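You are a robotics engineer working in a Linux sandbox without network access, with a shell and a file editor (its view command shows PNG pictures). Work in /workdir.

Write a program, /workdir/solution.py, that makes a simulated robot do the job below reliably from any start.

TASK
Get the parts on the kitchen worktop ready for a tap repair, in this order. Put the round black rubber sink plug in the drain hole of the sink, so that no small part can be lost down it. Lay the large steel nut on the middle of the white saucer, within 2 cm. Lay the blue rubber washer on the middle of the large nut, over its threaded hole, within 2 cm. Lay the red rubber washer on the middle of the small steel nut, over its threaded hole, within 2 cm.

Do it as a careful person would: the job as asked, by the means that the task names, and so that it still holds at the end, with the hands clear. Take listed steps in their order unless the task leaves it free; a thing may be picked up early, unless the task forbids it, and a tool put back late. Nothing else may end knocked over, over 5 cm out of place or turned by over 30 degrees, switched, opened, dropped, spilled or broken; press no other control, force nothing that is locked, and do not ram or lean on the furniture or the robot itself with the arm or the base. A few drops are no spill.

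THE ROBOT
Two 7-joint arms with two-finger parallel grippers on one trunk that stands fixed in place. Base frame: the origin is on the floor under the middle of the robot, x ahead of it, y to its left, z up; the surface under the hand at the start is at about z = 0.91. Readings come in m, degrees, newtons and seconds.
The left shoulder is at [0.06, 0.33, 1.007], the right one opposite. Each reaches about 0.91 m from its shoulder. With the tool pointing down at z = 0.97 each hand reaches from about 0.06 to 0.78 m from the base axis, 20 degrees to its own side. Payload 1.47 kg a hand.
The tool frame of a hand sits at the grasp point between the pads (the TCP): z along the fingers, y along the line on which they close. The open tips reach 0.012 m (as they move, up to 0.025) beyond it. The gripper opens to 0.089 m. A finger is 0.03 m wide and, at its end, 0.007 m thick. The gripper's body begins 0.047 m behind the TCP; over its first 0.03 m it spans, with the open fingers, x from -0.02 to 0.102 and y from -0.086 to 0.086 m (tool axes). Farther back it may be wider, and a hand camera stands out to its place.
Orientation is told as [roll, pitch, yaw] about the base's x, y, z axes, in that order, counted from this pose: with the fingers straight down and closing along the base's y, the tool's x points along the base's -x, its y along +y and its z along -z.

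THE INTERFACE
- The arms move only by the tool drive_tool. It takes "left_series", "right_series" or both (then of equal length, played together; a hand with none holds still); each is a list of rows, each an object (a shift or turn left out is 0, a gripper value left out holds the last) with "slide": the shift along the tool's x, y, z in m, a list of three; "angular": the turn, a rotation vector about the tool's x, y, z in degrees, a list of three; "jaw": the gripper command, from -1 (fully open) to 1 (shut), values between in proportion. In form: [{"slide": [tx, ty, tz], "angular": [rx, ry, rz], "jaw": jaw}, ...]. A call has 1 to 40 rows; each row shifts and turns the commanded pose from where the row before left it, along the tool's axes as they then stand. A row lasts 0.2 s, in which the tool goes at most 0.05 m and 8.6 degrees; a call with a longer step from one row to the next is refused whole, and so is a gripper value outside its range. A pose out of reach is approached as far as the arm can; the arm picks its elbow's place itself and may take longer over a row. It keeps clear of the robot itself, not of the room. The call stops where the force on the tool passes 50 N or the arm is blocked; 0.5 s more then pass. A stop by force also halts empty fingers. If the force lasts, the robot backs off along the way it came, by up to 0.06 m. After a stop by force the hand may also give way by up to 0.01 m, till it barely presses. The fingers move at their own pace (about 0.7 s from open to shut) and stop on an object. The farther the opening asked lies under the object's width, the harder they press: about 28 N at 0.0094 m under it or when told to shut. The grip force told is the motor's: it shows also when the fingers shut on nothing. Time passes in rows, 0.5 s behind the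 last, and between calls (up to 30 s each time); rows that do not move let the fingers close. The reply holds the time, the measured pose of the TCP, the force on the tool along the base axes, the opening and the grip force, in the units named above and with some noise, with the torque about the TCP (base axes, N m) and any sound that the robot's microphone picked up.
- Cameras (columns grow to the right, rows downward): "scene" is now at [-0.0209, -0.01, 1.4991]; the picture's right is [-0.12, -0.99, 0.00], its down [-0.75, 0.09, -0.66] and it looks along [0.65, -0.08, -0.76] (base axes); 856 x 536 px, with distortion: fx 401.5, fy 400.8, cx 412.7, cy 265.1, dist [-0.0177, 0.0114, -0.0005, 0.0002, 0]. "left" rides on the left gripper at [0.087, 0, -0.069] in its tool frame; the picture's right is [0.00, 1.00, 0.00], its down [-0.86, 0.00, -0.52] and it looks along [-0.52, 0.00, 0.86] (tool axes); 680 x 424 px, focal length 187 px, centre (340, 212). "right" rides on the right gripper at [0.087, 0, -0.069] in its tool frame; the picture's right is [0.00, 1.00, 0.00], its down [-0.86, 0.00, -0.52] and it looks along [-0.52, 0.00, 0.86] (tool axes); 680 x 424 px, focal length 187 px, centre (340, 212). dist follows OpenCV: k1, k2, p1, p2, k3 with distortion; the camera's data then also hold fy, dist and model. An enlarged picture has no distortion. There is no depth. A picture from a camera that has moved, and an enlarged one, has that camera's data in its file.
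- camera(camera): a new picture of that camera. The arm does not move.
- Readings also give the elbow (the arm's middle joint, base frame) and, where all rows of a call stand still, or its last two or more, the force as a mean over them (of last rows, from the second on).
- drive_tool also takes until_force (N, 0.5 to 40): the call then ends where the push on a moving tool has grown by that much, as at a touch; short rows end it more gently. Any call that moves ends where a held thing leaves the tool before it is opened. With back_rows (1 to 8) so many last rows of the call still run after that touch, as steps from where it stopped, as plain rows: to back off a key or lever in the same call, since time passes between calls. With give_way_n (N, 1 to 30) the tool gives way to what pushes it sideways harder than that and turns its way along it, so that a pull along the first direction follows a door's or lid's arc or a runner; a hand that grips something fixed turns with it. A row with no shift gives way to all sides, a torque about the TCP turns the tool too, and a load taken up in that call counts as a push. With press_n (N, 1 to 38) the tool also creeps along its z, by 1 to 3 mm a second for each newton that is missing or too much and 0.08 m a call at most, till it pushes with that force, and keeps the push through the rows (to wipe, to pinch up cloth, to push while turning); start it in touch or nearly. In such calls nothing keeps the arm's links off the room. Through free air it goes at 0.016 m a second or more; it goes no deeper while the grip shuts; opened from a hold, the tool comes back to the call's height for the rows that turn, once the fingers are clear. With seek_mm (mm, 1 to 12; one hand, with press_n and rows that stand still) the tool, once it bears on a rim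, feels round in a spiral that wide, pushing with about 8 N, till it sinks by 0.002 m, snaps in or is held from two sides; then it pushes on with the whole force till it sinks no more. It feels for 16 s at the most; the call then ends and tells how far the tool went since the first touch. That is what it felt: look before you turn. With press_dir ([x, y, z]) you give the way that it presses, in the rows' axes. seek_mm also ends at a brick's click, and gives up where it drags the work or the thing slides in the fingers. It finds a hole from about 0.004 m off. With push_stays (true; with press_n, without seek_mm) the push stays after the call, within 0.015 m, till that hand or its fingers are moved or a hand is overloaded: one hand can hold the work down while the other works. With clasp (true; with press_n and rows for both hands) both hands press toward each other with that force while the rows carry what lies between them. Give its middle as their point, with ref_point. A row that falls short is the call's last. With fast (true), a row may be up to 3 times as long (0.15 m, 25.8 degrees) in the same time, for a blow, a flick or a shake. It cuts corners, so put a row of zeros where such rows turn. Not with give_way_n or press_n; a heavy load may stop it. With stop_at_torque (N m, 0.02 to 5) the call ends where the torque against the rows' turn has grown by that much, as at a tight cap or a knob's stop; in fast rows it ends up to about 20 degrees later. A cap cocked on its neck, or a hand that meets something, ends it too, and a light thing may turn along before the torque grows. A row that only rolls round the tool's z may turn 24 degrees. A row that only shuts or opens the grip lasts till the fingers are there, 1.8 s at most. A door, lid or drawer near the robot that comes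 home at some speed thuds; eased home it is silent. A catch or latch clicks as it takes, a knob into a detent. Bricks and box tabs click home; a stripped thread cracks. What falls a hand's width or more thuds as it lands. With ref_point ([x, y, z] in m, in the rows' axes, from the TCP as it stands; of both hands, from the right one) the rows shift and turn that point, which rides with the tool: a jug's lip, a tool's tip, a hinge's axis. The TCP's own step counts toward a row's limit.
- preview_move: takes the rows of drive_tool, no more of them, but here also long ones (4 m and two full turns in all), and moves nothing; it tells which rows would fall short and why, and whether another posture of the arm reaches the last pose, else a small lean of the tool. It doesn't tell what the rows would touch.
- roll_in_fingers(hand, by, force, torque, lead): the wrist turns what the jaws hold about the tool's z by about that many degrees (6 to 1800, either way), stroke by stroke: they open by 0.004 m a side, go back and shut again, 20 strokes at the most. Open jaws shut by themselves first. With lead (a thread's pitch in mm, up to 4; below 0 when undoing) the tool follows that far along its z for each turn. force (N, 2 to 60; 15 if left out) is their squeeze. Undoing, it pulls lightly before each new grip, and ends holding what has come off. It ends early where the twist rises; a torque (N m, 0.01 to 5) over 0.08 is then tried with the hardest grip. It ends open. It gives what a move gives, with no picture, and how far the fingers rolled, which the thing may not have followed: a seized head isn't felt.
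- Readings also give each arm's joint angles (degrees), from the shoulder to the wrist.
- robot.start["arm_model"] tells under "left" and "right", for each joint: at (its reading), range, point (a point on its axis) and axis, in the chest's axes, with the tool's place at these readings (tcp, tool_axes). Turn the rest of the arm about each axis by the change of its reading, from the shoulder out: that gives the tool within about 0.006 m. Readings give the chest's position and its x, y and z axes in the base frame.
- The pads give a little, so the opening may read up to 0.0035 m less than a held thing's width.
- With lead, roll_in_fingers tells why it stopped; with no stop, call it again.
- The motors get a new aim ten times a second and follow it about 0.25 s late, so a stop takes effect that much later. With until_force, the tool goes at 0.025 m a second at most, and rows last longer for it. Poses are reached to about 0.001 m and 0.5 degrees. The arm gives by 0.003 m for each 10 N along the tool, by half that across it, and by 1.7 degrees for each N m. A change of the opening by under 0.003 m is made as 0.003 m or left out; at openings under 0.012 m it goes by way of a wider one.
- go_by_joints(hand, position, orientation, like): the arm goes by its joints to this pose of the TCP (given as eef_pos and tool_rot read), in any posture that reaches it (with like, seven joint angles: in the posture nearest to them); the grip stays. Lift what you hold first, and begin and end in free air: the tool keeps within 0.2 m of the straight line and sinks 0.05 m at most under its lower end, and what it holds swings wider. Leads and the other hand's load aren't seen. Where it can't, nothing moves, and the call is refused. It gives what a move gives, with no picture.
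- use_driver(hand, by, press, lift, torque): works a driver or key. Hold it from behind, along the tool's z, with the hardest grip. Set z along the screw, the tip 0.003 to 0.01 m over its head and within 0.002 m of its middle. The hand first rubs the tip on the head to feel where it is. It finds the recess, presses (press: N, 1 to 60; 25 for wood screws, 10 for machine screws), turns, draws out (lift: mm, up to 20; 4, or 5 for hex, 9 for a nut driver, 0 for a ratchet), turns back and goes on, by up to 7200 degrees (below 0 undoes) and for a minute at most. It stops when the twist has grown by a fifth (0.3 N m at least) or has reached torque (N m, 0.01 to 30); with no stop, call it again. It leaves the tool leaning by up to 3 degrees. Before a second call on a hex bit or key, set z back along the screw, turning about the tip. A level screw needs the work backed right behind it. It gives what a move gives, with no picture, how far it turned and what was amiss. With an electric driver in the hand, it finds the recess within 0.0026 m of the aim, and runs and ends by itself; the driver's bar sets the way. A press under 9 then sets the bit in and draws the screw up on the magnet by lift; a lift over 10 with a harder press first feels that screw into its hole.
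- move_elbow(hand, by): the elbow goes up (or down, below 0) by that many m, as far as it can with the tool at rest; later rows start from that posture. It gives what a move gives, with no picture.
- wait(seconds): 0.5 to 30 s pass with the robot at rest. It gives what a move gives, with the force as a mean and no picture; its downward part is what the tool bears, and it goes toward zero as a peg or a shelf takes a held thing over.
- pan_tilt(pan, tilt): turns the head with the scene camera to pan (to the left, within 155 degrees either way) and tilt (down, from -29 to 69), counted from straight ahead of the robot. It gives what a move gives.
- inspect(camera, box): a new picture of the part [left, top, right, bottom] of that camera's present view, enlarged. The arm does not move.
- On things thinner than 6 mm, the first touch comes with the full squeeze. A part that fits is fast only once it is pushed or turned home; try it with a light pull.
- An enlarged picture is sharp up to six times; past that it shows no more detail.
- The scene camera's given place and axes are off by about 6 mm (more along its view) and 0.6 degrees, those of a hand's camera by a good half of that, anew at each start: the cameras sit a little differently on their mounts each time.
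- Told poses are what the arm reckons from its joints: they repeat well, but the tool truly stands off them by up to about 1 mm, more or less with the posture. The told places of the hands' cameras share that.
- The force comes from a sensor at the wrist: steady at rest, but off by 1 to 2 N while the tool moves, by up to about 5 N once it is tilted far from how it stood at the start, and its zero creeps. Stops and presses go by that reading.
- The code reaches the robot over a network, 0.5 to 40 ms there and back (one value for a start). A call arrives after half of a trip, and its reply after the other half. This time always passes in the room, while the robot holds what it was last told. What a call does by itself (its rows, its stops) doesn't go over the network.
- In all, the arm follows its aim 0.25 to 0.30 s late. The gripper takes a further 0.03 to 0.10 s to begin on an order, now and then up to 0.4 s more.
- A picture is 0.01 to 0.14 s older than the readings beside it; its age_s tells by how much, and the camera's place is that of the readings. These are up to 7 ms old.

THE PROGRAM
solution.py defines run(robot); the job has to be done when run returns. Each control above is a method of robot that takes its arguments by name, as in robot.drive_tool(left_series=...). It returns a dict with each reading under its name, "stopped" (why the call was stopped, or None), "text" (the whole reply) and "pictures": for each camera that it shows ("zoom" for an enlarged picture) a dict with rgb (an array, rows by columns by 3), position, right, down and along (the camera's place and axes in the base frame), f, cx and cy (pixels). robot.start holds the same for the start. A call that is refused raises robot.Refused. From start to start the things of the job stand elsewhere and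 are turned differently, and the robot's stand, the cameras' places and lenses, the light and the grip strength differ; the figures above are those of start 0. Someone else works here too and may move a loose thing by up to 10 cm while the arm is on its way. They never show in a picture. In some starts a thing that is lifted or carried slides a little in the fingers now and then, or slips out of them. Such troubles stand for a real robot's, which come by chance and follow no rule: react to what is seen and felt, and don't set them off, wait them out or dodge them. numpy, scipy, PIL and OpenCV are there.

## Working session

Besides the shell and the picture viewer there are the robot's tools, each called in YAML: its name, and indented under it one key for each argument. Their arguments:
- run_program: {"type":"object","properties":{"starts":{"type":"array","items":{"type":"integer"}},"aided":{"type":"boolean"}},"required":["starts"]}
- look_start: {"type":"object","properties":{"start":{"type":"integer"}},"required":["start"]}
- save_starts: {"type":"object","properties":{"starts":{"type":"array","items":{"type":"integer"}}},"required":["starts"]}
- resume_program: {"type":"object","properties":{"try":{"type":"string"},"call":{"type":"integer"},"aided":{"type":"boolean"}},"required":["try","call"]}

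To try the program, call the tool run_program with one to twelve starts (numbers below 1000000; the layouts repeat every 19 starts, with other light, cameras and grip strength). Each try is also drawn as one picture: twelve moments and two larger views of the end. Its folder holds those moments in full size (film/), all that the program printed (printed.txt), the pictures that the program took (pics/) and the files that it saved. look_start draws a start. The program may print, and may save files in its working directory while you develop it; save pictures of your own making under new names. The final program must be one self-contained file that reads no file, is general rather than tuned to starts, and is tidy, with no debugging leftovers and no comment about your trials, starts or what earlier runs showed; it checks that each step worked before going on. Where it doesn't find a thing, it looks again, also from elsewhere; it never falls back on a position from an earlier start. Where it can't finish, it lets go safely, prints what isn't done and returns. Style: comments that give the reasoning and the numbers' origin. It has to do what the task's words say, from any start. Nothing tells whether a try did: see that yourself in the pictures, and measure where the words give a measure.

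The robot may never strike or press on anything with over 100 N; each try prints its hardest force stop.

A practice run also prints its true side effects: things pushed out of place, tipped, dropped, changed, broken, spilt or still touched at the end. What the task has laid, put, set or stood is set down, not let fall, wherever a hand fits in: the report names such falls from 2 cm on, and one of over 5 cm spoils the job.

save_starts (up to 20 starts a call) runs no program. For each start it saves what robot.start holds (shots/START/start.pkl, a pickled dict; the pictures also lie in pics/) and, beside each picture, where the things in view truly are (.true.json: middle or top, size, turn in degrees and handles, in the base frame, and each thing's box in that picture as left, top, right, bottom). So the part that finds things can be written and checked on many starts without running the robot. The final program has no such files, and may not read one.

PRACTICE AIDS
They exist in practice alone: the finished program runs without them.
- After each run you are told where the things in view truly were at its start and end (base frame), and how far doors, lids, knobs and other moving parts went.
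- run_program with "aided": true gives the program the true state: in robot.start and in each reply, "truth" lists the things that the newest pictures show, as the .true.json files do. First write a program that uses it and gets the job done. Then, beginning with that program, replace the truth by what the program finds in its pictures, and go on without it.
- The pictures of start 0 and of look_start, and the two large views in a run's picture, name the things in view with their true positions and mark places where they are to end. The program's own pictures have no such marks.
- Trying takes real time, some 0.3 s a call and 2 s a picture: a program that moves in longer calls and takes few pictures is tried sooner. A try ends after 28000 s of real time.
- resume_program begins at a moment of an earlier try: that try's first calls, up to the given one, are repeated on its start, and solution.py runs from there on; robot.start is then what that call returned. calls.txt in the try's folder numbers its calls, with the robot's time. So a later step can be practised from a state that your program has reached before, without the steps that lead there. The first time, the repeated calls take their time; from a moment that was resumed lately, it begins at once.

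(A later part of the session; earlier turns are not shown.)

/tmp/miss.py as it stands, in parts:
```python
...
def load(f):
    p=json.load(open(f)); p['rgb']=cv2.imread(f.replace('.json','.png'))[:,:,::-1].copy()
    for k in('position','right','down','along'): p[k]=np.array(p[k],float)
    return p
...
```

```bash
cd /workdir; sed -n 252,302p src/60_job.py; cat src/40_things.py
```

```text
        def judge(stances):
            room = self.rate(planner, kind, thing, stances)
            later = np.interp(stances[:, 1] / DEG, grasp.tilts, at_seat)
            # A grasp that does not fit at the seat costs a stop on the way and a second grasp.
            cost = np.where(later >= 1.5 * LEAST_ROOM, 0.4 * (AMPLE_ROOM - later), 0.012)
            cost += np.abs(stances[:, 1:]) @ (grasp.tilt_cost, 0.02, 0.003)
            hover = approaches(kind, thing, stances)[:, 0]
            eyes = hover[:, :3] + tool_axes(hover) @ CAMERA_IN_TOOL
            cost += 0.03 * (1 - self.kitchen.share_in_sight(eyes, thing.foot)) + 0.004 * hand.parked
            # A look from under 50 degrees tells poorly how far off the thing lies.
            steep = (eyes - thing.foot)[:, 2] / np.linalg.norm(eyes - thing.foot, axis=1)
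            cost += 0.03 * np.maximum(np.sin(50 * DEG) - steep, 0) + 0.06 * self.held_up(kind, stances)
            for foot, heading in self.missed:
                if np.linalg.norm(foot - thing.foot) < 0.01:
                    cost += 0.01 * np.cos(stances[:, 0] - heading) ** 8
            # The less room there is, the more it alone counts.
            return room, (self.ease(hand, thing.foot, stances) - cost) * np.maximum(room / AMPLE_ROOM, 0.2)

        stances = squared(kind, thing, all_stances(HEADINGS, grasp.tilts, grasp.rolls, grasp.shares))
        stances = np.unique(stances.round(6), axis=0)
        room, liking = judge(stances)
        # In a tight place the room is in a narrow range, which is sought round the best stances so far.
        limits = [(end(grasp.tilts) * DEG, end(grasp.rolls) * DEG, end(-0.6, 0.6)) for end in (min, max)]
        for spread in (1, 0.6, 0.3) if kind is PLUG and room.max() > -0.03 else ():
            best = stances[np.argsort(room + liking)[-10:]].repeat(20, axis=0)
            more = RANDOM.normal(best, spread * np.array([0.15, 0.1, 0.1, 0.5]))
            more[:, 1:] = np.clip(more[:, 1:], *limits)
            stances = np.vstack([stances, more])
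            room, liking = np.hstack([(room, liking), judge(more)])
        return stances, merit(room, liking, TIGHT_ROOM)

    def hover_over(self, kind, seat):
        """Bring open fingers over a thing, till two looks in a row agree; return the hand and its stance."""
        for _ in range(4):
            thing = self.find(kind)
            hand, stances, merits = max(((hand, *self.grasps(hand, kind, seat)) for hand in self.hands),
                                        key=lambda choice: choice[2].max())
            hand.other.park()
            hand.set_opening(kind.grasp.opening)
            try:
                stance = stances[[hand.travel(approaches(kind, thing, stances), merits)]]
            except NoWay:
                # Seen from afar, it may be 0.02 off, and so seem to lie in a tighter place than it does.
                hand.park()
                self.look_closely(self.go_and_see(thing.foot), kind)
                continue
            least = min(LEAST_ROOM, self.rate(hand.planner(), kind, thing, stance)[0] - 0.001)
            most = self.held_up(kind, stance)[0] + 0.4
            self.calibrate(hand)
            for look in range(3):
                try:
# --------------------------------------------------------------------------------------------------
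# The loose things and how they are held. Sizes were measured in enlarged pictures.
# --------------------------------------------------------------------------------------------------

@dataclass(frozen=True)
class Grasp:
    width: float        # of the part between the fingers
    opening: float      # of the fingers on their way down
    squeeze: float      # how much under the width they are asked to shut: 8 N on rubber, 28 N on steel
    ledge: float        # height of what the open fingertips come down on
    gap: float          # by which the fingertips rise again; off a thin ring they would ride over it
    slant: float        # by how much the edge of a tilted fingertip may rise where it holds
    tilts: range        # degrees
    tilt_cost: float    # metres of room that a radian less of tilt is worth
    rolls: tuple = (0,)
    shares: tuple = (0,)    # places along the pads, from -1 to 1
    narrowed: float = 0     # opening at which they feel down again, in case they have met a step


@dataclass(frozen=True)
class Kind:
    name: str
    radius: float
    height: float
    outlines: tuple     # the level outlines by which it is known: distance from its axis, height
    colour: str
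    least_fit: float    # between the fit that it has in pictures and that of other shapes of its colour
    sides: int = 0      # 0 if it is round
    top: tuple = ()     # where other things may lie on it: distances from its axis, heights there
    leans: tuple = (0, 0)   # degrees between which it may lean after a fall
    grasp: Grasp = None


@dataclass
class Sighting:
    foot: np.ndarray    # the middle of its underside
    turn: float = 0.0   # heading that a flat of a nut faces
    size: float = 1.0   # over 1 if it looks larger, and so is nearer, than was supposed
    fit: float = 1.0    # share of its outlines that the picture bore out
    lean: np.ndarray = field(default_factory=partial(np.zeros, 3))      # a rotation vector, from level

    @property
    def axes(self):
        return Rotation.from_rotvec(self.lean).as_matrix()

    @property
    def tilt(self):
        return np.linalg.norm(self.lean)


# The plug is taken by its knob, which allows the steep tilts that get under and behind the tap.
PLUG = Kind("sink plug", 0.027, 0.026, ((0.026, 0.005), (0.0076, 0.0245)), "black", 0.4, leans=(0, 25),
            grasp=Grasp(0.015, 0.028, 0.009, 0.007, 0, 0.008, range(-35, 66, 10), 0.004, (-25, 0, 25)))
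# On its back it rests on knob and rim, leaning by 46 degrees, and is taken across the disc.
TIPPED_PLUG = Kind("tipped plug", 0.027, 0.005, ((0.0255, 0.005),), "black", 0.6, leans=(38, 55),
                   grasp=Grasp(0.053, 0.07, 0.007, -0.015, 0, 0.003, range(20, 81, 10), -0.05))
LARGE_NUT = Kind("large nut", 0.0145, 0.013, ((0.0126, 0.0125), (0.006, 0.0125)), "steel", 0.4, sides=6,
                 top=((0, 0.0135), (0.013, 0.013)), leans=(0, 35),
                 grasp=Grasp(0.025, 0.041, 0.009, 0, 0.004, 0.004, range(-30, 31, 10), 0.08))
SMALL_NUT = Kind("small nut", 0.009, 0.008, ((0.008, 0.0075), (0.0036, 0.0075)), "steel", 0.52, sides=6,
                 top=((0, 0.0085), (0.008, 0.008)))
RING_GRASP = partial(Grasp, squeeze=0.0036, ledge=0, gap=0, slant=0.0015, tilts=range(-32, 33, 8),
                     tilt_cost=0.08, shares=(-0.6, 0, 0.6))
BLUE_WASHER = Kind("blue washer", 0.0175, 0.003, ((0.0175, 0.002), (0.0069, 0.002)), "blue", 0.3,
                   leans=(0, 48), grasp=RING_GRASP(0.0342, 0.048, narrowed=0.0385))
RED_WASHER = Kind("red washer", 0.012, 0.003, ((0.0118, 0.002), (0.0046, 0.002)), "red", 0.3,
                  leans=(0, 48), grasp=RING_GRASP(0.0228, 0.037, narrowed=0.027))
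SAUCER = Kind("saucer", 0.06, 0.018, ((0.0585, 0.0145), (0.0343, 0.0045)), "white", 0.3,
              top=((0.037, 0.038, 0.06), (0.0045, 0.0088, 0.018)))      # floor, step and slope, as felt
DRAIN = Kind("drain", 0.035, 0.0, ((0.0343, 0.0), (0.0207, 0.0)), "steel", 0.35, top=((0.035,), (0.0,)))
# The key tag is no part of the job, but the fingers must miss it.
KEY_TAG = Kind("key tag", 0.016, 0.003, ((0.0155, 0.002),), "green", 0.5)

LOOSE = (PLUG, SAUCER, LARGE_NUT, SMALL_NUT, BLUE_WASHER, RED_WASHER, KEY_TAG)

# A thing, where it goes, and how far off the middle it may lie. That is less than the task's 0.02,
# so that the plug covers the whole hole and the washers lie firmly over the threads.
Step = namedtuple("Step", "kind target tolerance")
STEPS = (Step(PLUG, DRAIN, 0.005), Step(LARGE_NUT, SAUCER, 0.01),
         Step(BLUE_WASHER, LARGE_NUT, 0.008), Step(RED_WASHER, SMALL_NUT, 0.006))

FEEL = 0.008            # the last stretch, which is made straight down and by touch
HOVER = 0.036           # from here the hand's camera has the thing in the middle of its picture
HEADINGS = np.arange(0, 360, 15)


def all_stances(headings, tilts, rolls=(0,), shares=(0,)):
    """Ways to hold a thing: rows of heading, tilt, roll, and where along the pads it sits (-1 to 1)."""
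    return np.stack(np.meshgrid(headings, tilts, rolls, shares), -1).reshape(-1, 4) * (DEG, DEG, DEG, 1)


def upright(tilt):
    """The axis of a held thing, in the tool's axes; the pads square it up, whatever the roll."""
    return np.stack([np.sin(tilt), 0 * tilt, -np.cos(tilt)], -1)


def foot_in_tool(kind, stances):
    """Where the foot of a well-held thing is, in the tool's axes.

    A tilted fingertip has one corner lowest; the thing has to be near enough to that corner
    for the pad to reach down its side. Of two rolled fingers, one comes down before the other.
    """
    grasp, (_, tilt, roll, share) = kind.grasp, stances.T
    way, rise = np.where(tilt < 0, -1, 1), np.abs(np.tan(tilt)) + 1e-6
    first, last = -grasp.slant * rise, np.minimum(FINGER_WIDTH * np.cos(tilt), grasp.slant / rise)
    ahead = (way * (first + last) + share * (last - first)) / 2
    below = grasp.ledge + grasp.gap + (grasp.opening / 2 + FINGER_TIP) * np.abs(np.sin(roll))
    return np.stack([ahead * np.cos(tilt) - below * np.sin(tilt) - way * FINGER_WIDTH / 2, 0 * tilt,
                     ahead * np.sin(tilt) + below * np.cos(tilt) + tip_length(grasp.width)], -1)


def approaches(kind, place, stances, held=None):
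    """For each stance: the pose to hover at, halfway, where feeling begins, and with the thing in place."""
    empty = held is None
    held = foot_in_tool(kind, stances) if empty else held
    axes = place.axes @ tool_axes(np.insert(stances[:, :3], [0, 0, 0], 0, axis=1))
    gripped = 0.75 * kind.height                # the height at which rolled fingers straddle it
    middle = np.einsum("nij,nj->ni", axes, held + gripped * upright(stances[:, 1]))
    poses = as_poses(place.foot + gripped * place.axes[:, 2] - middle, axes)
    # Back out along the fingers, but rise enough to travel even when they lie nearly flat.
    back = -HOVER * axes[..., 2]
    back[:, 2] = np.maximum(back[:, 2], 0.024)
    hover = shifted(poses, 0.005 * UP + back)
    # A held thing may have slid down in the fingers, so feeling begins higher with one.
    near = shifted(poses, (1 if empty else 2) * FEEL * UP)
    return np.stack([hover, (hover + near) / 2, near, poses], 1)


def squared(kind, sighting, stances):
    """The stances turned by as little as it takes for the pads to meet two flats of a nut."""
    stances = np.array(stances)
    if kind.sides:
        pitch = 2 * np.pi / kind.sides
        stances[..., 0] -= (stances[..., 0] - sighting.turn) % pitch - pitch / 2
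    return stances


def fingertips(poses, grasp):
    """Points (poses, points, 3) that the fingertips sweep as they close."""
    outer = (grasp.narrowed or grasp.opening) / 2 + FINGER_TIP
    points = np.array([(x * FINGER_WIDTH, side * y, tip_length(grasp.width)) for side in (-1, 1)
                       for x in np.linspace(-0.5, 0.5, 9) for y in (grasp.width / 2, outer)])
    return poses[:, None, :3] + points @ tool_axes(poses).swapaxes(1, 2)


def finger_room(poses, opening, neighbours):
    """Room between the fingertips and (kind, sighting) pairs; those are seen closely, so it counts triple."""
    axes = tool_axes(poses)
    tips = poses[:, :3] + tip_length(opening) * axes[..., 2]
    room = np.full(len(poses), AMPLE_ROOM)
    for kind, sighting in neighbours:
        offset = (sighting.foot - tips) * (1, 1, 0)
        across = np.abs((offset * axes[..., 1]).sum(1))
        along = np.sqrt(np.maximum((offset ** 2).sum(1) - across ** 2, 0))
        outer = opening / 2 + FINGER_TIP + 0.4 * kind.height
        distance = np.hypot(np.maximum(along - FINGER_WIDTH / 2, 0), np.maximum(across - outer, 0))
        room = np.minimum(room, LEAST_ROOM + 3 * (distance - kind.radius))
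    return room
```

```bash
cd /workdir; cat src/50_vision.py src/30_hand.py
```

```text
# --------------------------------------------------------------------------------------------------
# Seeing. Steel mirrors its surroundings and the worktop glares, so brightness says little. Things
# are found by their outlines instead: by how well the edges in a picture run along them.
# --------------------------------------------------------------------------------------------------

COLOURS = {             # the rubber's own ratios are about 2; a camera's colour cast stays under 1.2
    "red": lambda r, g, b: r > 1.5 * np.maximum(g, b),
    "blue": lambda r, g, b: b > 1.5 * r,
    "green": lambda r, g, b: g > 1.3 * np.maximum(r, b),
    "black": lambda r, g, b: np.max([r, g, b], 0) < 110,
    "white": lambda r, g, b: np.min([r, g, b], 0) > 100,
    "steel": lambda r, g, b: (r < 1.5 * g) & (b < 1.5 * r),
}
FINGER_EDGES = np.array([                       # in the tool's axes, from the middle of the pad's end
    [(0.015, 0.0025, 0), (0.015, 0.0065, 0)], [(0.015, 0.007, -0.001), (0.015, 0.007, -0.016)],     # blade
    [(0.014, 0, -0.001), (-0.014, 0, -0.001)], [(-0.014, 0, -0.001), (-0.014, 0, -0.036)],          # pad
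    [(0.01, 0.0085, -0.012), (0.01, 0.0125, -0.012)], [(0.01, 0.013, -0.013), (0.01, 0.013, -0.03)],  # rib
])


def project(picture, points):
    """Columns and rows at which a picture shows points; far outside it for those behind the camera."""
    offset = points - np.array(picture["position"])
    depth = np.maximum(offset @ picture["along"], 1e-6)
    x, y = (np.clip(offset @ picture[axis] / depth, -9, 9) for axis in ("right", "down"))
    k1, k2, p1, p2, k3 = picture.get("dist", np.zeros(5))
    r2 = np.minimum(x * x + y * y, 2)
    radial = 1 + r2 * (k1 + r2 * (k2 + r2 * k3))
    x, y = (x * radial + 2 * p1 * x * y + p2 * (r2 + 2 * x * x),
            y * radial + 2 * p2 * x * y + p1 * (r2 + 2 * y * y))
    return picture["cx"] + picture["f"] * x, picture["cy"] + picture.get("fy", picture["f"]) * y


def edge_field(image, seen=True):
    """Edges as complex numbers: twice the angle of the colour gradient, so that light on dark
    equals dark on light, and a length that nears 1 where the gradient stands out of the grain."""
    image = cv2.GaussianBlur(np.sqrt(image.astype(np.float32) + 4), (0, 0), 0.8)
    gradient = cv2.Sobel(image, -1, 1, 0) + 1j * cv2.Sobel(image, -1, 0, 1)
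    energy = (np.abs(gradient) ** 2).sum(2)
    seen = np.broadcast_to(seen, energy.shape)
    grain = 6 * np.median(energy[seen]) if seen.any() else 0
    # Weighing against the strongest edge close by keeps the ridge of a strong edge narrow.
    scale = 0.8 * energy + 0.2 * cv2.dilate(energy, np.ones((5, 5))) + grain + 0.1
    return seen * (gradient ** 2).sum(2) / scale


def camera_error(picture, position, axes, opening):
    """How far a hand's camera sits from its told place, in the tool's axes, and how well that fits.

    The fingers are in every picture at a known place, so the camera is shifted till their edges
    lie on the edges seen. What its tilt adds is nearly the same for a thing just past the fingers.
    """
    lines = FINGER_EDGES + (0, opening / 2, tip_length(opening))
    starts, ends = np.vstack([lines, lines * (1, -1, 1)]).swapaxes(0, 1)
    points = position + np.linspace(starts, ends, 11)[1:-1] @ axes.T
    u, v = project(picture, points)
    across = -np.exp(2j * np.arctan2(v[-1] - v[0], u[-1] - u[0]))
    sharp = edge_field(picture["rgb"])
    error = np.zeros(3)
    for step, count, blur in ((0.0007, 12, 2), (0.00015, 8, 0)):
        steps = np.arange(-count, count + 1) * step
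        errors = error + np.stack(np.meshgrid(steps, steps, steps), -1).reshape(-1, 3)
        u, v = project(picture, points - (errors @ axes.T)[:, None, None])
        edges = ndimage.map_coordinates(ndimage.gaussian_filter(sharp, blur), (v, u), order=1)
        fits = (edges / across).real.mean((1, 2))
        error = errors[fits.argmax()]
    return error, fits.max()


class Plan:
    """A picture laid flat on a square in the room: rows run along the x of its axes, columns along y."""

    def __init__(self, picture, middle, reach, cell, axes=np.eye(3)):
        self.cell, self.count = cell, int(np.ceil(reach / cell))
        self.steps = np.arange(-self.count, self.count + 1) * cell
        points = middle + np.stack(np.meshgrid(self.steps, self.steps, indexing="ij"), -1) @ axes.T[:2]
        u, v = project(picture, points)
        image = picture["rgb"]
        pixels = cell * picture["f"] / np.linalg.norm(middle - picture["position"])
        if pixels > 1.3:
            image = cv2.GaussianBlur(image, (0, 0), 0.4 * pixels)
        self.image = cv2.remap(image.astype(np.float32), u.astype(np.float32), v.astype(np.float32),
                               cv2.INTER_LINEAR, borderMode=cv2.BORDER_REPLICATE)
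        self.seen = (u > 3) & (u < image.shape[1] - 4) & (v > 3) & (v < image.shape[0] - 4)
        self.edges = edge_field(self.image, self.seen)

    def fit(self, corners):
        """For every cell, the share of a polygon (corners in x, y), put there, that edges bear out."""
        sides = np.roll(corners, -1, 0) - corners
        lengths = np.linalg.norm(sides, axis=1)
        count = int(2 * lengths.max() / self.cell) + 1
        half = int(np.abs(corners).max() / self.cell) + 2
        cells = half + (corners + (np.arange(count)[:, None, None] + 0.5) / count * sides) / self.cell
        across = -np.exp(2j * np.arctan2(*sides.T)) * lengths / lengths.sum() / count
        stencil, low = np.zeros((2 * half + 1, 2 * half + 1), complex), np.floor(cells).astype(int)
        for near in np.ndindex(2, 2):
            np.add.at(stencil, tuple((low + near).T), (across * np.abs(1 - (cells - low) - near).prod(2)).T)
        return sum(cv2.filter2D(part(self.edges).astype(np.float32), -1, part(stencil),
                                borderType=cv2.BORDER_CONSTANT) for part in (np.real, np.imag))

    def peaks(self, scores, reach):
        """Yield the cells of the best scores within reach of the middle, and their exact offsets from it."""
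        offsets = np.abs(self.steps)
        rest = np.where(np.maximum.outer(offsets, offsets) <= reach, scores, -np.inf)
        while rest.max() > -np.inf:
            row, column = np.unravel_index(rest.argmax(), rest.shape)
            around = scores[row - 1:row + 2, column - 1:column + 2]
            fraction = np.array(ndimage.center_of_mass(np.maximum(around - around.mean(), 1e-9))) - 1
            yield (row, column), np.append((fraction + (row, column) - self.count) * self.cell, 0)
            rest[max(row - 6, 0):row + 7, max(column - 6, 0):column + 7] = -np.inf


def polygon(distance, sides=0, turn=0.0):
    """Corners round the origin, with the sides at this distance; without sides, a circle."""
    sides = sides or 40
    angles = turn + (np.arange(sides) + 0.5) * 2 * np.pi / sides
    return distance / np.cos(np.pi / sides) * np.column_stack([np.cos(angles), np.sin(angles)])


def matches(picture, kind, guess, reach, cell, turns, sizes):
    """Yield the places round a guess where a picture has the outlines of a thing, the best fit first."""
    cell = max(cell, 0.7 * np.linalg.norm(guess.foot - picture["position"]) / picture["f"])
    distances, heights = np.transpose(kind.outlines)
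    axes, side = guess.axes, reach + 1.2 * kind.radius + 4 * cell
    plans = [Plan(picture, guess.foot + height * axes[:, 2], side, cell, axes) for height in heights]
    shapes = [(turn, size) for turn in (turns if kind.sides else [0]) for size in sizes]
    # A long outline is less often matched by chance than a short one, so it weighs more.
    fits = np.array([np.average([plan.fit(polygon(size * distance, kind.sides, turn))
                                 for plan, distance in zip(plans, distances)], 0, np.sqrt(distances))
                     for turn, size in shapes])
    for (row, column), offset in plans[0].peaks(fits.max(0), reach):
        best = fits[:, row, column].argmax()
        yield Sighting(guess.foot + axes @ offset, *shapes[best], fits[best, row, column], guess.lean)


def colour_share(picture, kind, sighting):
    """How much of the ring just inside the outer outline has the colour of the thing."""
    distance, height = kind.outlines[0]
    ring = np.insert(polygon(0.75 * distance), 2, height, axis=1) @ sighting.axes.T
    u, v = project(picture, sighting.foot + ring)
    image = np.moveaxis(cv2.blur(picture["rgb"], (2, 2)), 2, 0)
    colours = (ndimage.map_coordinates(channel, (v, u), float, order=0, mode="nearest") for channel in image)
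    return COLOURS[kind.colour](*colours).mean()


def leans_round(kind, lean, step, count):
    """A grid of leans round this one, as far as the thing can have them."""
    steps = step * np.arange(-count, count + 1)
    leans = lean + np.array([(x, y, 0) for x in steps for y in steps])
    tilts = np.linalg.norm(leans, axis=1) / DEG
    return leans[(tilts >= kind.leans[0]) & (tilts <= kind.leans[1])]


def spot(picture, kind, around, reach, settle=lambda guess: guess, doubt=None, leeway=0.04):
    """The sighting of a thing within reach of a point and about level with it, or None.

    settle moves a guess to the height at which it would rest. If the thing may lean, doubt tells
    how unlikely a lean is, since a ring looks alike at two of them. The thing may look larger or
    smaller by the leeway, as its distance is not exactly known.
    """
    def sizes(step):
        return 1 + step * np.arange(-int(leeway / step), int(leeway / step) + 1)

    def worth(sighting):
        return sighting.fit - (doubt(sighting) if doubt else 0)

    def best_lean(guess, step, count, reach, turns):
        return max((next(matches(picture, kind, settle(replace(guess, lean=lean)), reach, rough, turns, [1]))
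                    for lean in leans_round(kind, guess.lean, step, count)), key=worth)

    rough, all_turns, near_turns = kind.radius / 16, np.arange(0, 60, 10) * DEG, np.arange(-6, 7, 3) * DEG
    guesses = islice(matches(picture, kind, Sighting(around), reach, rough, all_turns, sizes(0.05)), 10)
    guesses = [guess for guess in guesses if guess.fit > kind.least_fit / (3 if doubt else 2)
               and colour_share(picture, kind, guess) > 0.2]
    sightings = []
    for guess in guesses[:3]:
        if doubt:
            guess = best_lean(guess, 15 * DEG, 3, 0.6 * kind.radius, all_turns)
            guess = best_lean(guess, 5 * DEG, 2, 0.3 * kind.radius, guess.turn + near_turns[::2])
        sighting = next(matches(picture, kind, settle(guess), kind.radius / 7, kind.radius / 40,
                                guess.turn + near_turns, sizes(0.013)))
        if worth(sighting) > kind.least_fit and colour_share(picture, kind, sighting) > 0.5:
            sightings.append(sighting)
    return max(sightings, key=worth, default=None)


def spot_flange(picture, drain, plug):
    """The drain's sighting, renewed by the rim of its flange if that can be made out round the plug."""
    plan = Plan(picture, drain.foot, 0.05, DRAIN.radius / 40)
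    x, y, _ = plug.foot - drain.foot
    # The plug's own edge would pass for a part of the rim.
    plan.edges[np.hypot.outer(plan.steps - x, plan.steps - y) < PLUG.radius + 0.002] = 0
    fits = plan.fit(polygon(DRAIN.outlines[0][0]))
    cell, offset = next(plan.peaks(fits, 0.01))
    return Sighting(drain.foot + offset) if fits[cell] > 0.2 else drain      # half hidden, it fits by 0.3


def spot_sink(pictures, around, reach):
    """By what factor the best place for the drain fits better than the next, and its x and y."""
    plan, *others = (Plan(picture, np.append(around, SHEET_Z), reach + 0.8, 0.006) for picture in pictures)
    plan.edges += sum(other.edges for other in others)
    sides = [side for x0, x1, y0, y1 in (WORKTOP, SHEET, BASIN) for side in
             np.array([(x0, y0), (x1, y0), (x1, y1), (x0, y1)])[[(0, 1), (1, 2), (2, 3), (3, 0)], :]]
    # With the root, a glimpse of every side counts for more than a full view of a few.
    fits = sum(np.sqrt(np.maximum(plan.fit(side), 0)) for side in sides)
    (best, offset), (second, _) = islice(plan.peaks(fits, reach), 2)
    return fits[best] / fits[second], tuple(around + offset[:2])


# --------------------------------------------------------------------------------------------------
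# Moving a hand
# --------------------------------------------------------------------------------------------------

TOOL_AT_REST = np.diag([-1.0, 1.0, -1.0])       # the tool's axes at roll, pitch and yaw zero
BRISK, GENTLE, CREEP = 0.028, 0.01, 0.003       # strides of a row; 0.03 is the longest turn allowed
TOUCH = 2.5                                     # N, just over the force sensor's error in motion
BUMP = 10                                       # N, over its error with the tool tilted far as well
CAREFUL_ROOM = 0.02                             # with less room, a leg goes slowly and feels for a bump


class Hand:
    """One arm and its gripper. The readings are shared with the other hand and kept up to date."""

    def __init__(self, robot, readings, name, kitchen):
        self.robot, self.readings, self.name, self.kitchen = robot, readings, name, kitchen
        self.side = 1 if name == "left" else -1
        self.arm = Arm(readings["arm_model"][name], readings["chest position"], self.side)
        self.other = None
        self.aim = self.pose                    # the commanded pose, from which rows count
        self.way_in = None                      # the corners of its last long way
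        self.parked = False
        self.asked = FULL_OPENING
        self.camera_error = np.zeros(3)
        self.camera_fit = 0.2                   # how well the fingers bore that out; chance gives 0.1
        self.load = np.zeros((0, 4))            # balls round a held thing, in the tool's axes

    def reading(self, what):
        return np.array(self.readings[f"{self.name}_{what}"], float)

    @property
    def position(self):
        return self.reading("eef_pos")

    @property
    def axes(self):
        return Rotation.from_euler("xyz", self.reading("tool_rot") * DEG).as_matrix() @ TOOL_AT_REST

    @property
    def eye(self):
        return self.position + self.axes @ CAMERA_IN_TOOL

    @property
    def pose(self):
        return as_poses(self.position, self.axes)

    @property
    def joints(self):
        return self.reading("joint angles") * DEG

    @property
    def opening(self):
        return float(self.reading("width"))

    @property
    def holding(self):
        """Empty fingers reach the opening that was asked; the least squeeze used is 0.004."""
        return self.opening > self.asked + 0.0015

    def balls(self):
        centres, radii, _ = self.arm.balls(self.joints[None], finger_balls(self.opening))
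        return np.column_stack([centres[0], radii])

    def planner(self, opening=None, alone=False):
        fingers = np.vstack([finger_balls(opening or self.opening), self.load])
        return Planner(self.kitchen, self.arm, self.joints, self.pose, fingers,
                       () if alone else self.other.balls())

    def drive(self, rows, **options):
        """Play the rows, 40 to a call, and return why they were stopped, or None."""
        self.parked = False
        for first in range(0, len(rows), 40):
            try:
                reply = self.robot.drive_tool(**{f"{self.name}_series": rows[first:first + 40]}, **options)
            except self.robot.Refused as why:
                return f"refused: {why}"
            self.readings.update(reply)
            if reply["stopped"]:
                return reply["stopped"]
        return None

    def set_opening(self, opening):
        if opening != self.asked:
            self.asked = opening
            self.drive([{"jaw": 1 - 2 * opening / FULL_OPENING}])

    def glide(self, goal, step, **options):
        """Go straight to a pose, turning the shorter way, and return why it stopped, or None."""
        start = goal - between(self.aim, goal)
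        poses = subdivide(np.array([[start, goal]]), step)[0]
        axes = tool_axes(poses)
        slides = np.einsum("nij,ni->nj", axes[:-1], np.diff(poses[:, :3], axis=0))
        turns = Rotation.from_matrix(axes[:-1].swapaxes(1, 2) @ axes[1:]).as_rotvec() / DEG
        rows = []
        for slide, turn in zip(slides, turns):
            parts = int(np.linalg.norm(turn) / 8.5) + 1
            rows += parts * [{"slide": (slide / parts).tolist(), "angular": (turn / parts).tolist()}]
        stopped = self.drive(rows, **options)
        # After a stop the robot counts from the place on the line that the tool got to.
        line = np.linspace(start, goal, 400)
        self.aim = line[stride(between(line, self.pose)).argmin() if stopped else -1]
        return stopped

    def go(self, goal, careful=True):
        """Go straight to a pose through free air; back off and complain if something is in the way."""
        start, held = self.aim, self.holding
        stopped = self.glide(goal, GENTLE, until_force=BUMP) if careful else self.glide(goal, BRISK)
        if stopped and not (held and not self.holding):
            back = between(self.aim, start)
            self.glide(self.aim + back * min(1, 0.02 / (stride(back) + 1e-6)), GENTLE)
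        # Taking over a share of a small miss keeps the rows' rounding from adding up.
        miss = between(self.aim, self.pose)
        self.aim = self.aim + miss * (0.3 if stride(miss) < 0.004 else 1)
        if held and not self.holding:
            raise Setback("it slipped out of the fingers")
        if stopped:
            raise Setback(f"the {self.name} hand was stopped on its way ({stopped})")
        if stride(miss) > 0.01:
            raise Setback(f"the {self.name} hand fell short of its aim")

    def feel_down(self, depth, force=TOUCH):
        """Sink by up to this depth, and tell whether something was touched."""
        return self.glide(shifted(self.aim, -depth * UP), CREEP, until_force=force) is not None

    def travel(self, options, merits, fall=None):
        """Go to the first pose of the best option that a way leads to, and return its index."""
        planner = self.planner()
        merits = np.array(merits, float)
        for _ in range(4):
            if merits.max() == -np.inf:
                break
            best = merits.argmax()
            corners = planner.route(options[best], self.way_in, fall)
            if corners is not None:
                if stride(corners[-1] - corners[0]) > 0.08:
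                    self.way_in = corners
                for corner, room in planner.legs(corners):
                    self.go(corner, careful=room < CAREFUL_ROOM or not self.kitchen.surveyed)
                return best
            # Options much like this one would be shut off in the same way.
            goals = planner.unwound(options[:, 0])
            merits[stride(goals - goals[best]) < 0.08] = -np.inf
        raise NoWay(f"no clear way for the {self.name} hand")

    def park(self):
        """Draw the hand back to its own side, with the wrist unwound and the elbow up."""
        if self.parked:
            return
        options = np.array([[[x, self.side * y, z, turn * DEG, 0, 0]] for x in (0.22, 0.28, 0.34)
                            for y in (0.12, 0.2, 0.28, 0.36, 0.44, 0.52) for z in (1.02, 1.1)
                            for turn in range(-120, 121, 40)])
        room = self.planner().rate(options)
        aside = self.side * options[:, 0, 1] - options[:, 0, 0]
        self.travel(options, merit(room, 0.02 * aside - 0.002 * np.abs(options[:, 0, 3])))
        if abs(self.joints[2]) < 90 * DEG:
            self.readings.update(self.robot.move_elbow(hand=self.name, by=0.1))
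        self.parked = True


def merit(room, liking, least=LEAST_ROOM):
    """Rank options by their room plus a liking, in metres of room that it is worth."""
    return np.where(room >= least, room + liking, -np.inf)
```

```bash
cd /workdir; ls runs | tail -14; ls runs/034_start271 runs/034_start271/pics | head -150; cat runs/034_start271/printed.txt; cat /tmp/tl.py
```

```text
033_start258
033_start266
034_start270
034_start271
034_start272
034_start273
034_start274
034_start275
034_start276
034_start277
034_start278
034_start279
034_start280
034_start281
runs/034_start271:
calls.txt
film
film.png
pics
printed.txt
solution.py

runs/034_start271/pics:
000_left.json
000_left.png
000_right.json
000_right.png
000_scene.json
000_scene.png
001_left.json
001_left.png
002_right.json
002_right.png
018_zoom.json
018_zoom.png
019_zoom.json
019_zoom.png
020_zoom.json
020_zoom.png
026_zoom.json
026_zoom.png
028_zoom.json
028_zoom.png
040_zoom.json
040_zoom.png
050_zoom.json
050_zoom.png
051_zoom.json
051_zoom.png
052_zoom.json
052_zoom.png
054_scene.json
054_scene.png
055_zoom.json
055_zoom.png
057_scene.json
057_scene.png
058_zoom.json
058_zoom.png
059_zoom.json
059_zoom.png
060_zoom.json
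060_zoom.png
068_zoom.json
068_zoom.png
069_zoom.json
069_zoom.png
072_zoom.json
072_zoom.png
081_zoom.json
081_zoom.png
084_zoom.json
084_zoom.png
085_zoom.json
085_zoom.png
086_zoom.json
086_zoom.png
094_zoom.json
094_zoom.png
095_zoom.json
095_zoom.png
099_zoom.json
099_zoom.png
100_zoom.json
100_zoom.png
103_zoom.json
103_zoom.png
113_zoom.json
113_zoom.png
114_zoom.json
114_zoom.png
115_zoom.json
115_zoom.png
124_zoom.json
124_zoom.png
127_zoom.json
127_zoom.png
128_zoom.json
128_zoom.png
130_zoom.json
130_zoom.png
141_zoom.json
141_zoom.png
143_zoom.json
143_zoom.png
144_zoom.json
144_zoom.png
145_zoom.json
145_zoom.png
147_zoom.json
147_zoom.png
149_scene.json
149_scene.png
150_zoom.json
150_zoom.png
151_zoom.json
151_zoom.png
152_zoom.json
152_zoom.png
153_zoom.json
153_zoom.png
154_zoom.json
154_zoom.png
156_scene.json
156_scene.png
157_zoom.json
157_zoom.png
158_zoom.json
158_zoom.png
160_scene.json
160_scene.png
161_zoom.json
161_zoom.png
163_scene.json
163_scene.png
164_zoom.json
164_zoom.png
166_scene.json
166_scene.png
167_zoom.json
167_zoom.png
169_scene.json
169_scene.png
170_zoom.json
170_zoom.png
172_zoom.json
172_zoom.png
174_zoom.json
174_zoom.png
177_zoom.json
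177_zoom.png
178_zoom.json
178_zoom.png
179_zoom.json
179_zoom.png
180_zoom.json
180_zoom.png
183_scene.json
183_scene.png
184_zoom.json
184_zoom.png
185_zoom.json
185_zoom.png
186_zoom.json
The sink plug is on the drain, 0.000 m from its middle.
The large nut is on the saucer, 0.001 m from its middle.
The blue washer is on the large nut, 0.000 m from its middle.
Setback: it slipped out of the fingers.
Setback: the red washer is not where it was seen.
Setback: the red washer was not found.
Setback: the red washer is not where it was seen.
Setback: the red washer is not where it was seen.
Setback: the red washer was not found.
Not done: the red washer is not on the small nut.
import cv2,numpy as np,glob,json,sys
def tile(fs,out,cols=3,w=420):
    ims=[]
    for f in fs:
        im=cv2.imread(f); im=cv2.resize(im,(w,int(w*424/680)),interpolation=cv2.INTER_AREA)
        im=(255*(im/255)**0.7).astype(np.uint8)
        cv2.putText(im,f.split('/')[-1][:-4],(4,16),0,.5,(0,255,255),1); ims.append(im)
        j=json.load(open(f[:-4]+'.json')); print(f,np.round(j['position'],3),np.round(j['along'],2),round(j['f']))
    while len(ims)%cols: ims.append(ims[0]*0)
    cv2.imwrite(out,np.vstack([np.hstack(ims[i:i+cols]) for i in range(0,len(ims),cols)]))
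tile([glob.glob(f'{sys.argv[1]}/pics/{int(n):03d}_*.png')[0] for n in sys.argv[2:]],'/workdir/dev/t.png')
```

```bash
cd /workdir; python3 /tmp/tl.py runs/034_start271 115 124 127 128 130 141 143 144 145 147 150 151; cat runs/034_start271/calls.txt | sed -n 112,200p | cut -c1-150
```

```text
runs/034_start271/pics/115_zoom.png [ 0.614 -0.345  1.062] [-0.52  0.05 -0.86] 990
runs/034_start271/pics/124_zoom.png [ 0.636 -0.348  1.062] [-0.51  0.06 -0.86] 747
runs/034_start271/pics/127_zoom.png [ 0.399 -0.523  1.046] [-0.5   0.13 -0.86] 990
runs/034_start271/pics/128_zoom.png [ 0.399 -0.522  1.046] [-0.5   0.13 -0.86] 817
runs/034_start271/pics/130_zoom.png [ 0.4   -0.524  1.046] [-0.5   0.13 -0.86] 814
runs/034_start271/pics/141_zoom.png [ 0.477 -0.395  1.052] [-0.51  0.11 -0.85] 714
runs/034_start271/pics/143_zoom.png [ 0.477 -0.377  1.053] [-0.52  0.05 -0.85] 706
runs/034_start271/pics/144_zoom.png [ 0.477 -0.378  1.053] [-0.52  0.06 -0.85] 706
runs/034_start271/pics/145_zoom.png [ 0.477 -0.378  1.053] [-0.52  0.06 -0.85] 1114
runs/034_start271/pics/147_zoom.png [ 0.493 -0.379  1.044] [-0.52  0.06 -0.85] 187
runs/034_start271/pics/150_zoom.png [-0.038 -0.054  1.502] [ 0.53 -0.44 -0.73] 2210
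runs/034_start271/pics/151_zoom.png [ 0.493 -0.379  1.044] [-0.52  0.06 -0.85] 198
112 180.5 s drive_tool
113 181.5 s drive_tool
114 182.4 s drive_tool
115 184.3 s drive_tool
116 186.2 s drive_tool
117 186.2 s inspect
118 187.5 s drive_tool
119 187.5 s inspect
120 188.1 s inspect
121 188.7 s inspect
122 190.1 s drive_tool
123 190.2 s inspect
124 191.8 s pan_tilt
125 191.8 s camera
126 191.8 s inspect
127 192.0 s inspect
128 192.1 s inspect
129 192.3 s inspect
130 192.4 s inspect
131 194.0 s pan_tilt
132 194.1 s camera
133 194.1 s inspect
134 194.2 s inspect
135 195.6 s pan_tilt
136 195.6 s camera
137 195.7 s inspect
138 197.4 s pan_tilt
139 197.5 s camera
140 197.5 s inspect
141 199.5 s pan_tilt
142 199.5 s camera
143 199.6 s inspect
144 201.0 s pan_tilt
145 201.0 s camera
146 201.1 s inspect
147 202.7 s drive_tool
148 202.7 s inspect
149 204.1 s drive_tool
150 204.1 s inspect
151 205.7 s drive_tool
152 208.4 s drive_tool
153 208.4 s inspect
154 208.8 s inspect
155 209.7 s inspect
156 209.7 s inspect
157 211.7 s pan_tilt
158 211.7 s camera
159 211.8 s inspect
160 211.9 s inspect
161 212.0 s inspect
162 212.2 s inspect
163 212.3 s inspect
164 212.4 s inspect
165 213.9 s pan_tilt
166 213.9 s camera
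167 214.0 s inspect
168 214.1 s inspect
169 214.3 s inspect
170 216.1 s pan_tilt
171 216.1 s camera
172 216.2 s inspect
173 218.1 s pan_tilt
174 218.2 s camera
175 218.2 s inspect
176 219.7 s pan_tilt
177 219.7 s camera
178 219.7 s inspect
179 222.3 s drive_tool
180 222.4 s inspect
181 224.2 s drive_tool
182 224.2 s inspect
183 227.0 s drive_tool
184 227.1 s inspect
185 230.6 s drive_tool
186 230.7 s inspect
187 235.9 s drive_tool
188 235.9 s inspect
189 237.9 s drive_tool
190 237.9 s inspect
191 240.1 s drive_tool
192 241.7 s drive_tool
193 243.3 s drive_tool
194 243.3 s inspect
195 250.2 s drive_tool
196 250.2 s inspect
197 257.5 s drive_tool
198 257.5 s inspect
199 263.4 s drive_tool
200 264.3 s move_elbow
```

View /workdir/dev/t.png

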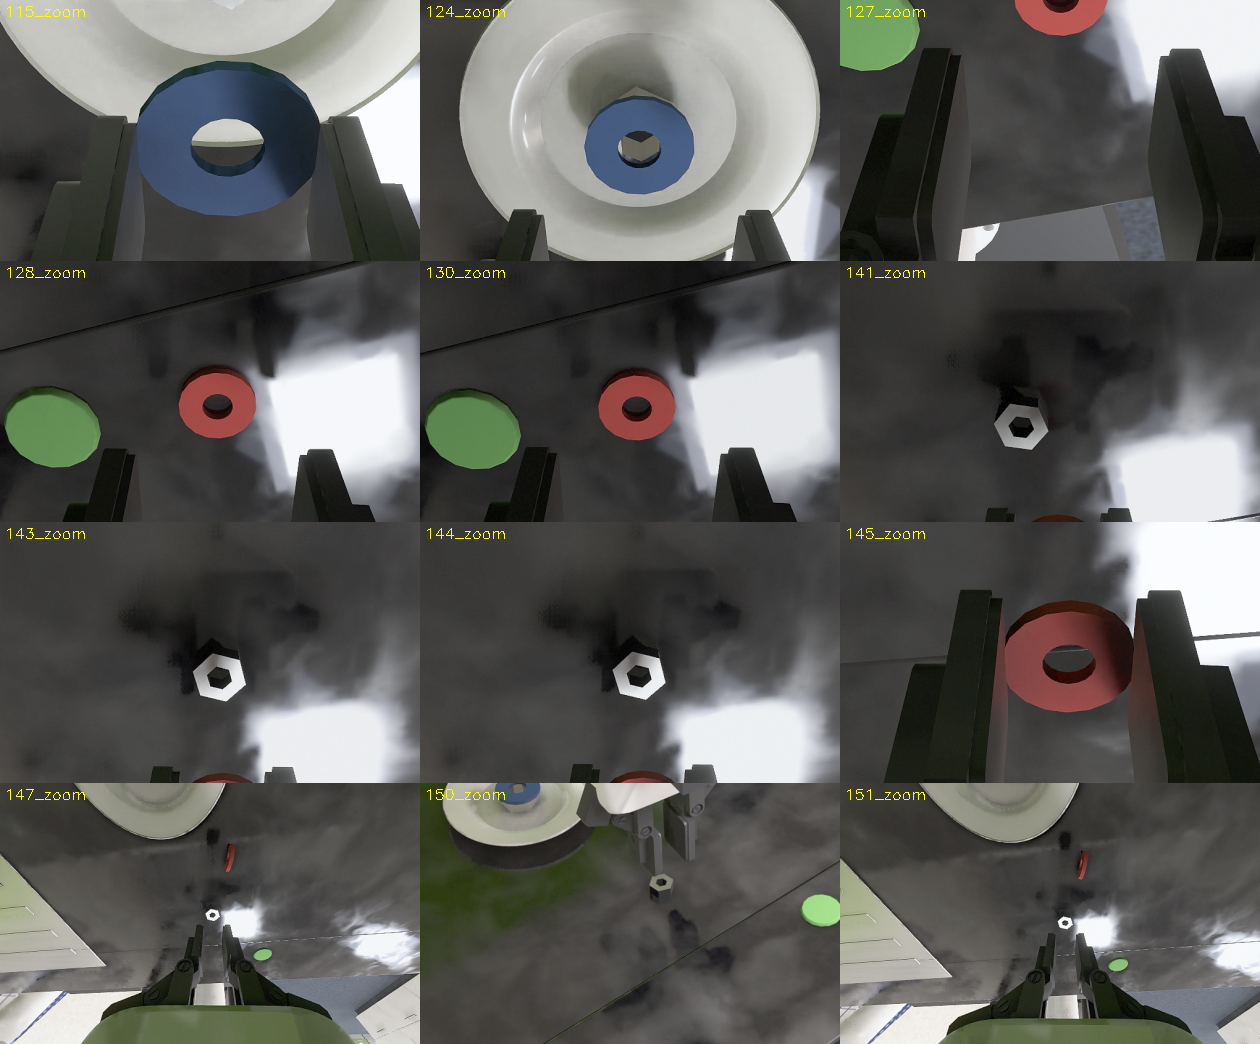

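```bash
cd /workdir; cat > /tmp/redscan.py <<'E'
import cv2,numpy as np,glob,json,sys
for f in sorted(glob.glob('runs/034_start271/pics/*.png')):
    n=int(f.split('/')[-1][:3])
    if n<147: continue
    im=cv2.imread(f)[...,::-1].astype(float); j=json.load(open(f[:-4]+'.json'))
    r,g,b=np.moveaxis(cv2.blur(im,(2,2)),2,0)
    m=((r>1.6*np.maximum(g,b))&(r>40)).astype(np.uint8)
    k,lab,st,c=cv2.connectedComponentsWithStats(m)
    out=[]
    for i in range(1,k):
        if st[i,4]<25: continue
        d=np.array(j['along'])+(c[i,0]-j['cx'])/j['f']*np.array(j['right'])+(c[i,1]-j['cy'])/j['f']*np.array(j['down'])
        p=np.array(j['position']); t=(0.922-p[2])/d[2]
        if t>0: out.append((np.round(p+t*d,3)[:2].tolist(),int(st[i,4]*(t/j['f']*1000)**2)))
    if out: print(n,f[-9:-4],np.round(j['position'],2),out[:4])
E
python3 /tmp/redscan.py | head -120
```

```text
147 _zoom [ 0.49 -0.38  1.04] [([0.479, -0.397], 168)]
151 _zoom [ 0.49 -0.38  1.04] [([0.476, -0.396], 157)]
156 scene [-0.03  0.    1.49] [([0.89, 0.711], 21145), ([0.64, 0.509], 1487)]
160 scene [-0.01 -0.01  1.52] [([0.879, 0.705], 20433), ([0.651, 0.514], 1617)]
163 scene [-0.06 -0.08  1.52] [([-1.37, -4.122], 38803)]
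166 scene [-0.01  0.01  1.52] [([0.875, 0.7], 17867), ([0.651, 0.518], 1308)]
169 scene [-0.03  0.05  1.5 ] [([0.887, 0.702], 17760), ([0.65, 0.522], 1348)]
172 _zoom [ 0.44 -0.37  1.13] [([0.478, -0.396], 185)]
174 _zoom [ 0.43 -0.31  1.13] [([0.478, -0.397], 319)]
177 _zoom [ 0.48 -0.4   1.08] [([0.478, -0.392], 105)]
178 _zoom [ 0.48 -0.4   1.08] [([0.478, -0.392], 105)]
179 _zoom [ 0.48 -0.4   1.08] [([0.478, -0.392], 123)]
180 _zoom [ 0.48 -0.4   1.08] [([0.478, -0.392], 120)]
184 _zoom [-0.03 -0.05  1.51] [([0.471, -0.404], 185)]
185 _zoom [ 0.48 -0.4   1.08] [([0.478, -0.392], 127)]
186 _zoom [-0.03 -0.05  1.51] [([0.466, -0.402], 128)]
187 _zoom [-0.03 -0.05  1.51] [([0.481, -0.405], 13)]
188 _zoom [ 0.48 -0.4   1.08] [([0.478, -0.392], 112)]
191 scene [-0.02 -0.    1.51] [([0.88, 0.704], 19673), ([0.648, 0.513], 1505)]
196 scene [-0.06 -0.08  1.52] [([-1.368, -4.12], 37791)]
199 scene [-0.01  0.01  1.52] [([0.874, 0.699], 17959), ([0.651, 0.518], 1385)]
202 scene [-0.03  0.05  1.5 ] [([0.887, 0.703], 17772), ([0.651, 0.522], 1296)]
205 _zoom [ 0.42 -0.39  1.2 ] [([0.477, -0.395], 143)]
207 _zoom [ 0.43 -0.31  1.13] [([0.479, -0.398], 309)]
211 _zoom [ 0.42 -0.6   1.13] [([0.474, -0.397], 528), ([0.463, -0.42], 31)]
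223 _zoom [ 0.42 -0.84  1.13] [([0.469, -0.417], 893)]
234 _zoom [ 0.46 -0.42  1.13] [([0.479, -0.39], 204)]
237 _zoom [ 0.4  -0.27  1.13] [([0.479, -0.391], 253)]
239 _zoom [ 0.65 -0.37  1.13] [([0.474, -0.391], 97)]
250 _zoom [0.37 0.03 1.13] [([0.477, -0.391], 380)]
270 _zoom [ 0.47 -0.35  1.13] [([0.47, -0.396], 198)]
276 _zoom [ 0.66 -0.3   1.13] [([0.467, -0.398], 311)]
281 _zoom [ 0.4  -0.61  1.13] [([0.47, -0.396], 515)]
285 _zoom [ 0.69 -0.09  1.13] [([0.486, -0.394], 95)]
306 _zoom [-0.03 -0.05  1.51] [([0.471, -0.404], 188)]
307 _zoom [-0.03 -0.05  1.51] [([0.465, -0.402], 113)]
311 scene [-0.02 -0.    1.51] [([1.012, 0.815], 10778)]
316 scene [-0.06 -0.08  1.52] [([-1.374, -4.138], 39122)]
319 scene [-0.01  0.01  1.52] [([1.005, 0.807], 10178), ([0.48, -0.405], 123)]
323 scene [-0.03  0.05  1.5 ] [([1.029, 0.808], 9876), ([0.639, 0.529], 492)]
330 _zoom [ 0.42 -0.39  1.2 ] [([0.477, -0.395], 147)]
332 _zoom [ 0.43 -0.31  1.13] [([0.478, -0.397], 298)]
334 _zoom [ 0.48 -0.4   1.08] [([0.478, -0.392], 105)]
335 _zoom [ 0.48 -0.4   1.08] [([0.478, -0.392], 105)]
336 _zoom [ 0.48 -0.4   1.08] [([0.477, -0.392], 118)]
337 _zoom [ 0.48 -0.4   1.08] [([0.477, -0.392], 118)]
340 _zoom [-0.03 -0.05  1.51] [([0.471, -0.404], 184)]
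341 _zoom [ 0.48 -0.4   1.08] [([0.478, -0.392], 120)]
342 _zoom [-0.03 -0.05  1.51] [([0.465, -0.401], 112)]
343 _zoom [-0.03 -0.05  1.51] [([0.481, -0.405], 17)]
344 _zoom [ 0.48 -0.4   1.08] [([0.478, -0.392], 121)]
347 scene [-0.02 -0.    1.51] [([0.881, 0.705], 19656), ([0.648, 0.514], 1496)]
352 scene [-0.06 -0.08  1.52] [([-1.369, -4.119], 39123), ([-1.18, -3.338], 987)]
355 scene [-0.01  0.01  1.52] [([0.875, 0.699], 17939), ([0.652, 0.518], 1296)]
358 scene [-0.03  0.05  1.5 ] [([0.887, 0.703], 17770), ([0.65, 0.522], 1354)]
361 _zoom [ 0.44 -0.39  1.13] [([0.477, -0.395], 125)]
363 _zoom [ 0.43 -0.31  1.13] [([0.478, -0.397], 317)]
367 _zoom [ 0.42 -0.6   1.13] [([0.473, -0.399], 600)]
378 _zoom [ 0.41 -0.84  1.13] [([0.47, -0.415], 885)]
389 _zoom [ 0.46 -0.42  1.13] [([0.479, -0.39], 204)]
391 _zoom [ 0.4  -0.27  1.13] [([0.479, -0.391], 249)]
393 _zoom [ 0.65 -0.37  1.13] [([0.474, -0.391], 122)]
404 _zoom [0.37 0.03 1.13] [([0.476, -0.391], 358)]
417 _zoom [ 0.5  -0.24  1.17] [([0.478, -0.394], 350)]
421 _zoom [ 0.51 -0.47  1.04] [([0.465, -0.39], 63)]
422 _zoom [ 0.51 -0.47  1.04] [([0.473, -0.397], 289)]
425 _zoom [ 0.51 -0.4   1.08] [([0.469, -0.391], 90)]
426 _zoom [ 0.5  -0.4   1.08] [([0.47, -0.391], 90)]
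427 _zoom [ 0.5  -0.4   1.08] [([0.468, -0.391], 98)]
428 _zoom [ 0.5  -0.4   1.08] [([0.469, -0.391], 115)]
430 scene [-0.03 -0.05  1.51] [([0.47, -0.406], 154)]
431 _zoom [-0.03 -0.05  1.51] [([0.47, -0.404], 188), ([0.44, -0.387], 13)]
432 _zoom [ 0.5  -0.4   1.08] [([0.468, -0.391], 95)]
433 _zoom [-0.03 -0.05  1.51] [([0.465, -0.402], 111)]
435 _zoom [ 0.5  -0.4   1.08] [([0.467, -0.391], 111)]
438 scene [-0.02 -0.    1.51] [([0.88, 0.704], 19724), ([0.649, 0.513], 1389), ([0.478, -0.406], 134)]
443 scene [-0.06 -0.08  1.52] [([-1.368, -4.119], 38470), ([0.469, -0.406], 149)]
446 scene [-0.01  0.01  1.52] [([0.875, 0.699], 17897), ([0.651, 0.518], 1398), ([0.48, -0.404], 163)]
449 scene [-0.03  0.05  1.5 ] [([0.887, 0.702], 17714), ([0.65, 0.522], 1301)]
453 _zoom [ 0.42 -0.39  1.21] [([0.477, -0.395], 143)]
455 _zoom [ 0.43 -0.3   1.13] [([0.478, -0.397], 312)]
457 _zoom [ 0.42 -0.6   1.13] [([0.468, -0.425], 15), ([0.474, -0.397], 519), ([0.462, -0.418], 37)]
470 _zoom [ 0.42 -0.84  1.13] [([0.471, -0.42], 841)]
481 _zoom [ 0.45 -0.43  1.13] [([0.479, -0.39], 215)]
483 _zoom [ 0.4  -0.27  1.13] [([0.479, -0.391], 258)]
487 _zoom [ 0.65 -0.37  1.13] [([0.471, -0.392], 46)]
495 _zoom [0.37 0.03 1.13] [([0.477, -0.39], 368)]
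506 _zoom [ 0.5  -0.25  1.17] [([0.478, -0.394], 348)]
508 _zoom [ 0.41 -0.27  1.13] [([0.477, -0.396], 349)]
512 _zoom [ 0.4  -0.61  1.13] [([0.471, -0.396], 517)]
514 _zoom [ 0.64 -0.31  1.13] [([0.472, -0.399], 159)]
```

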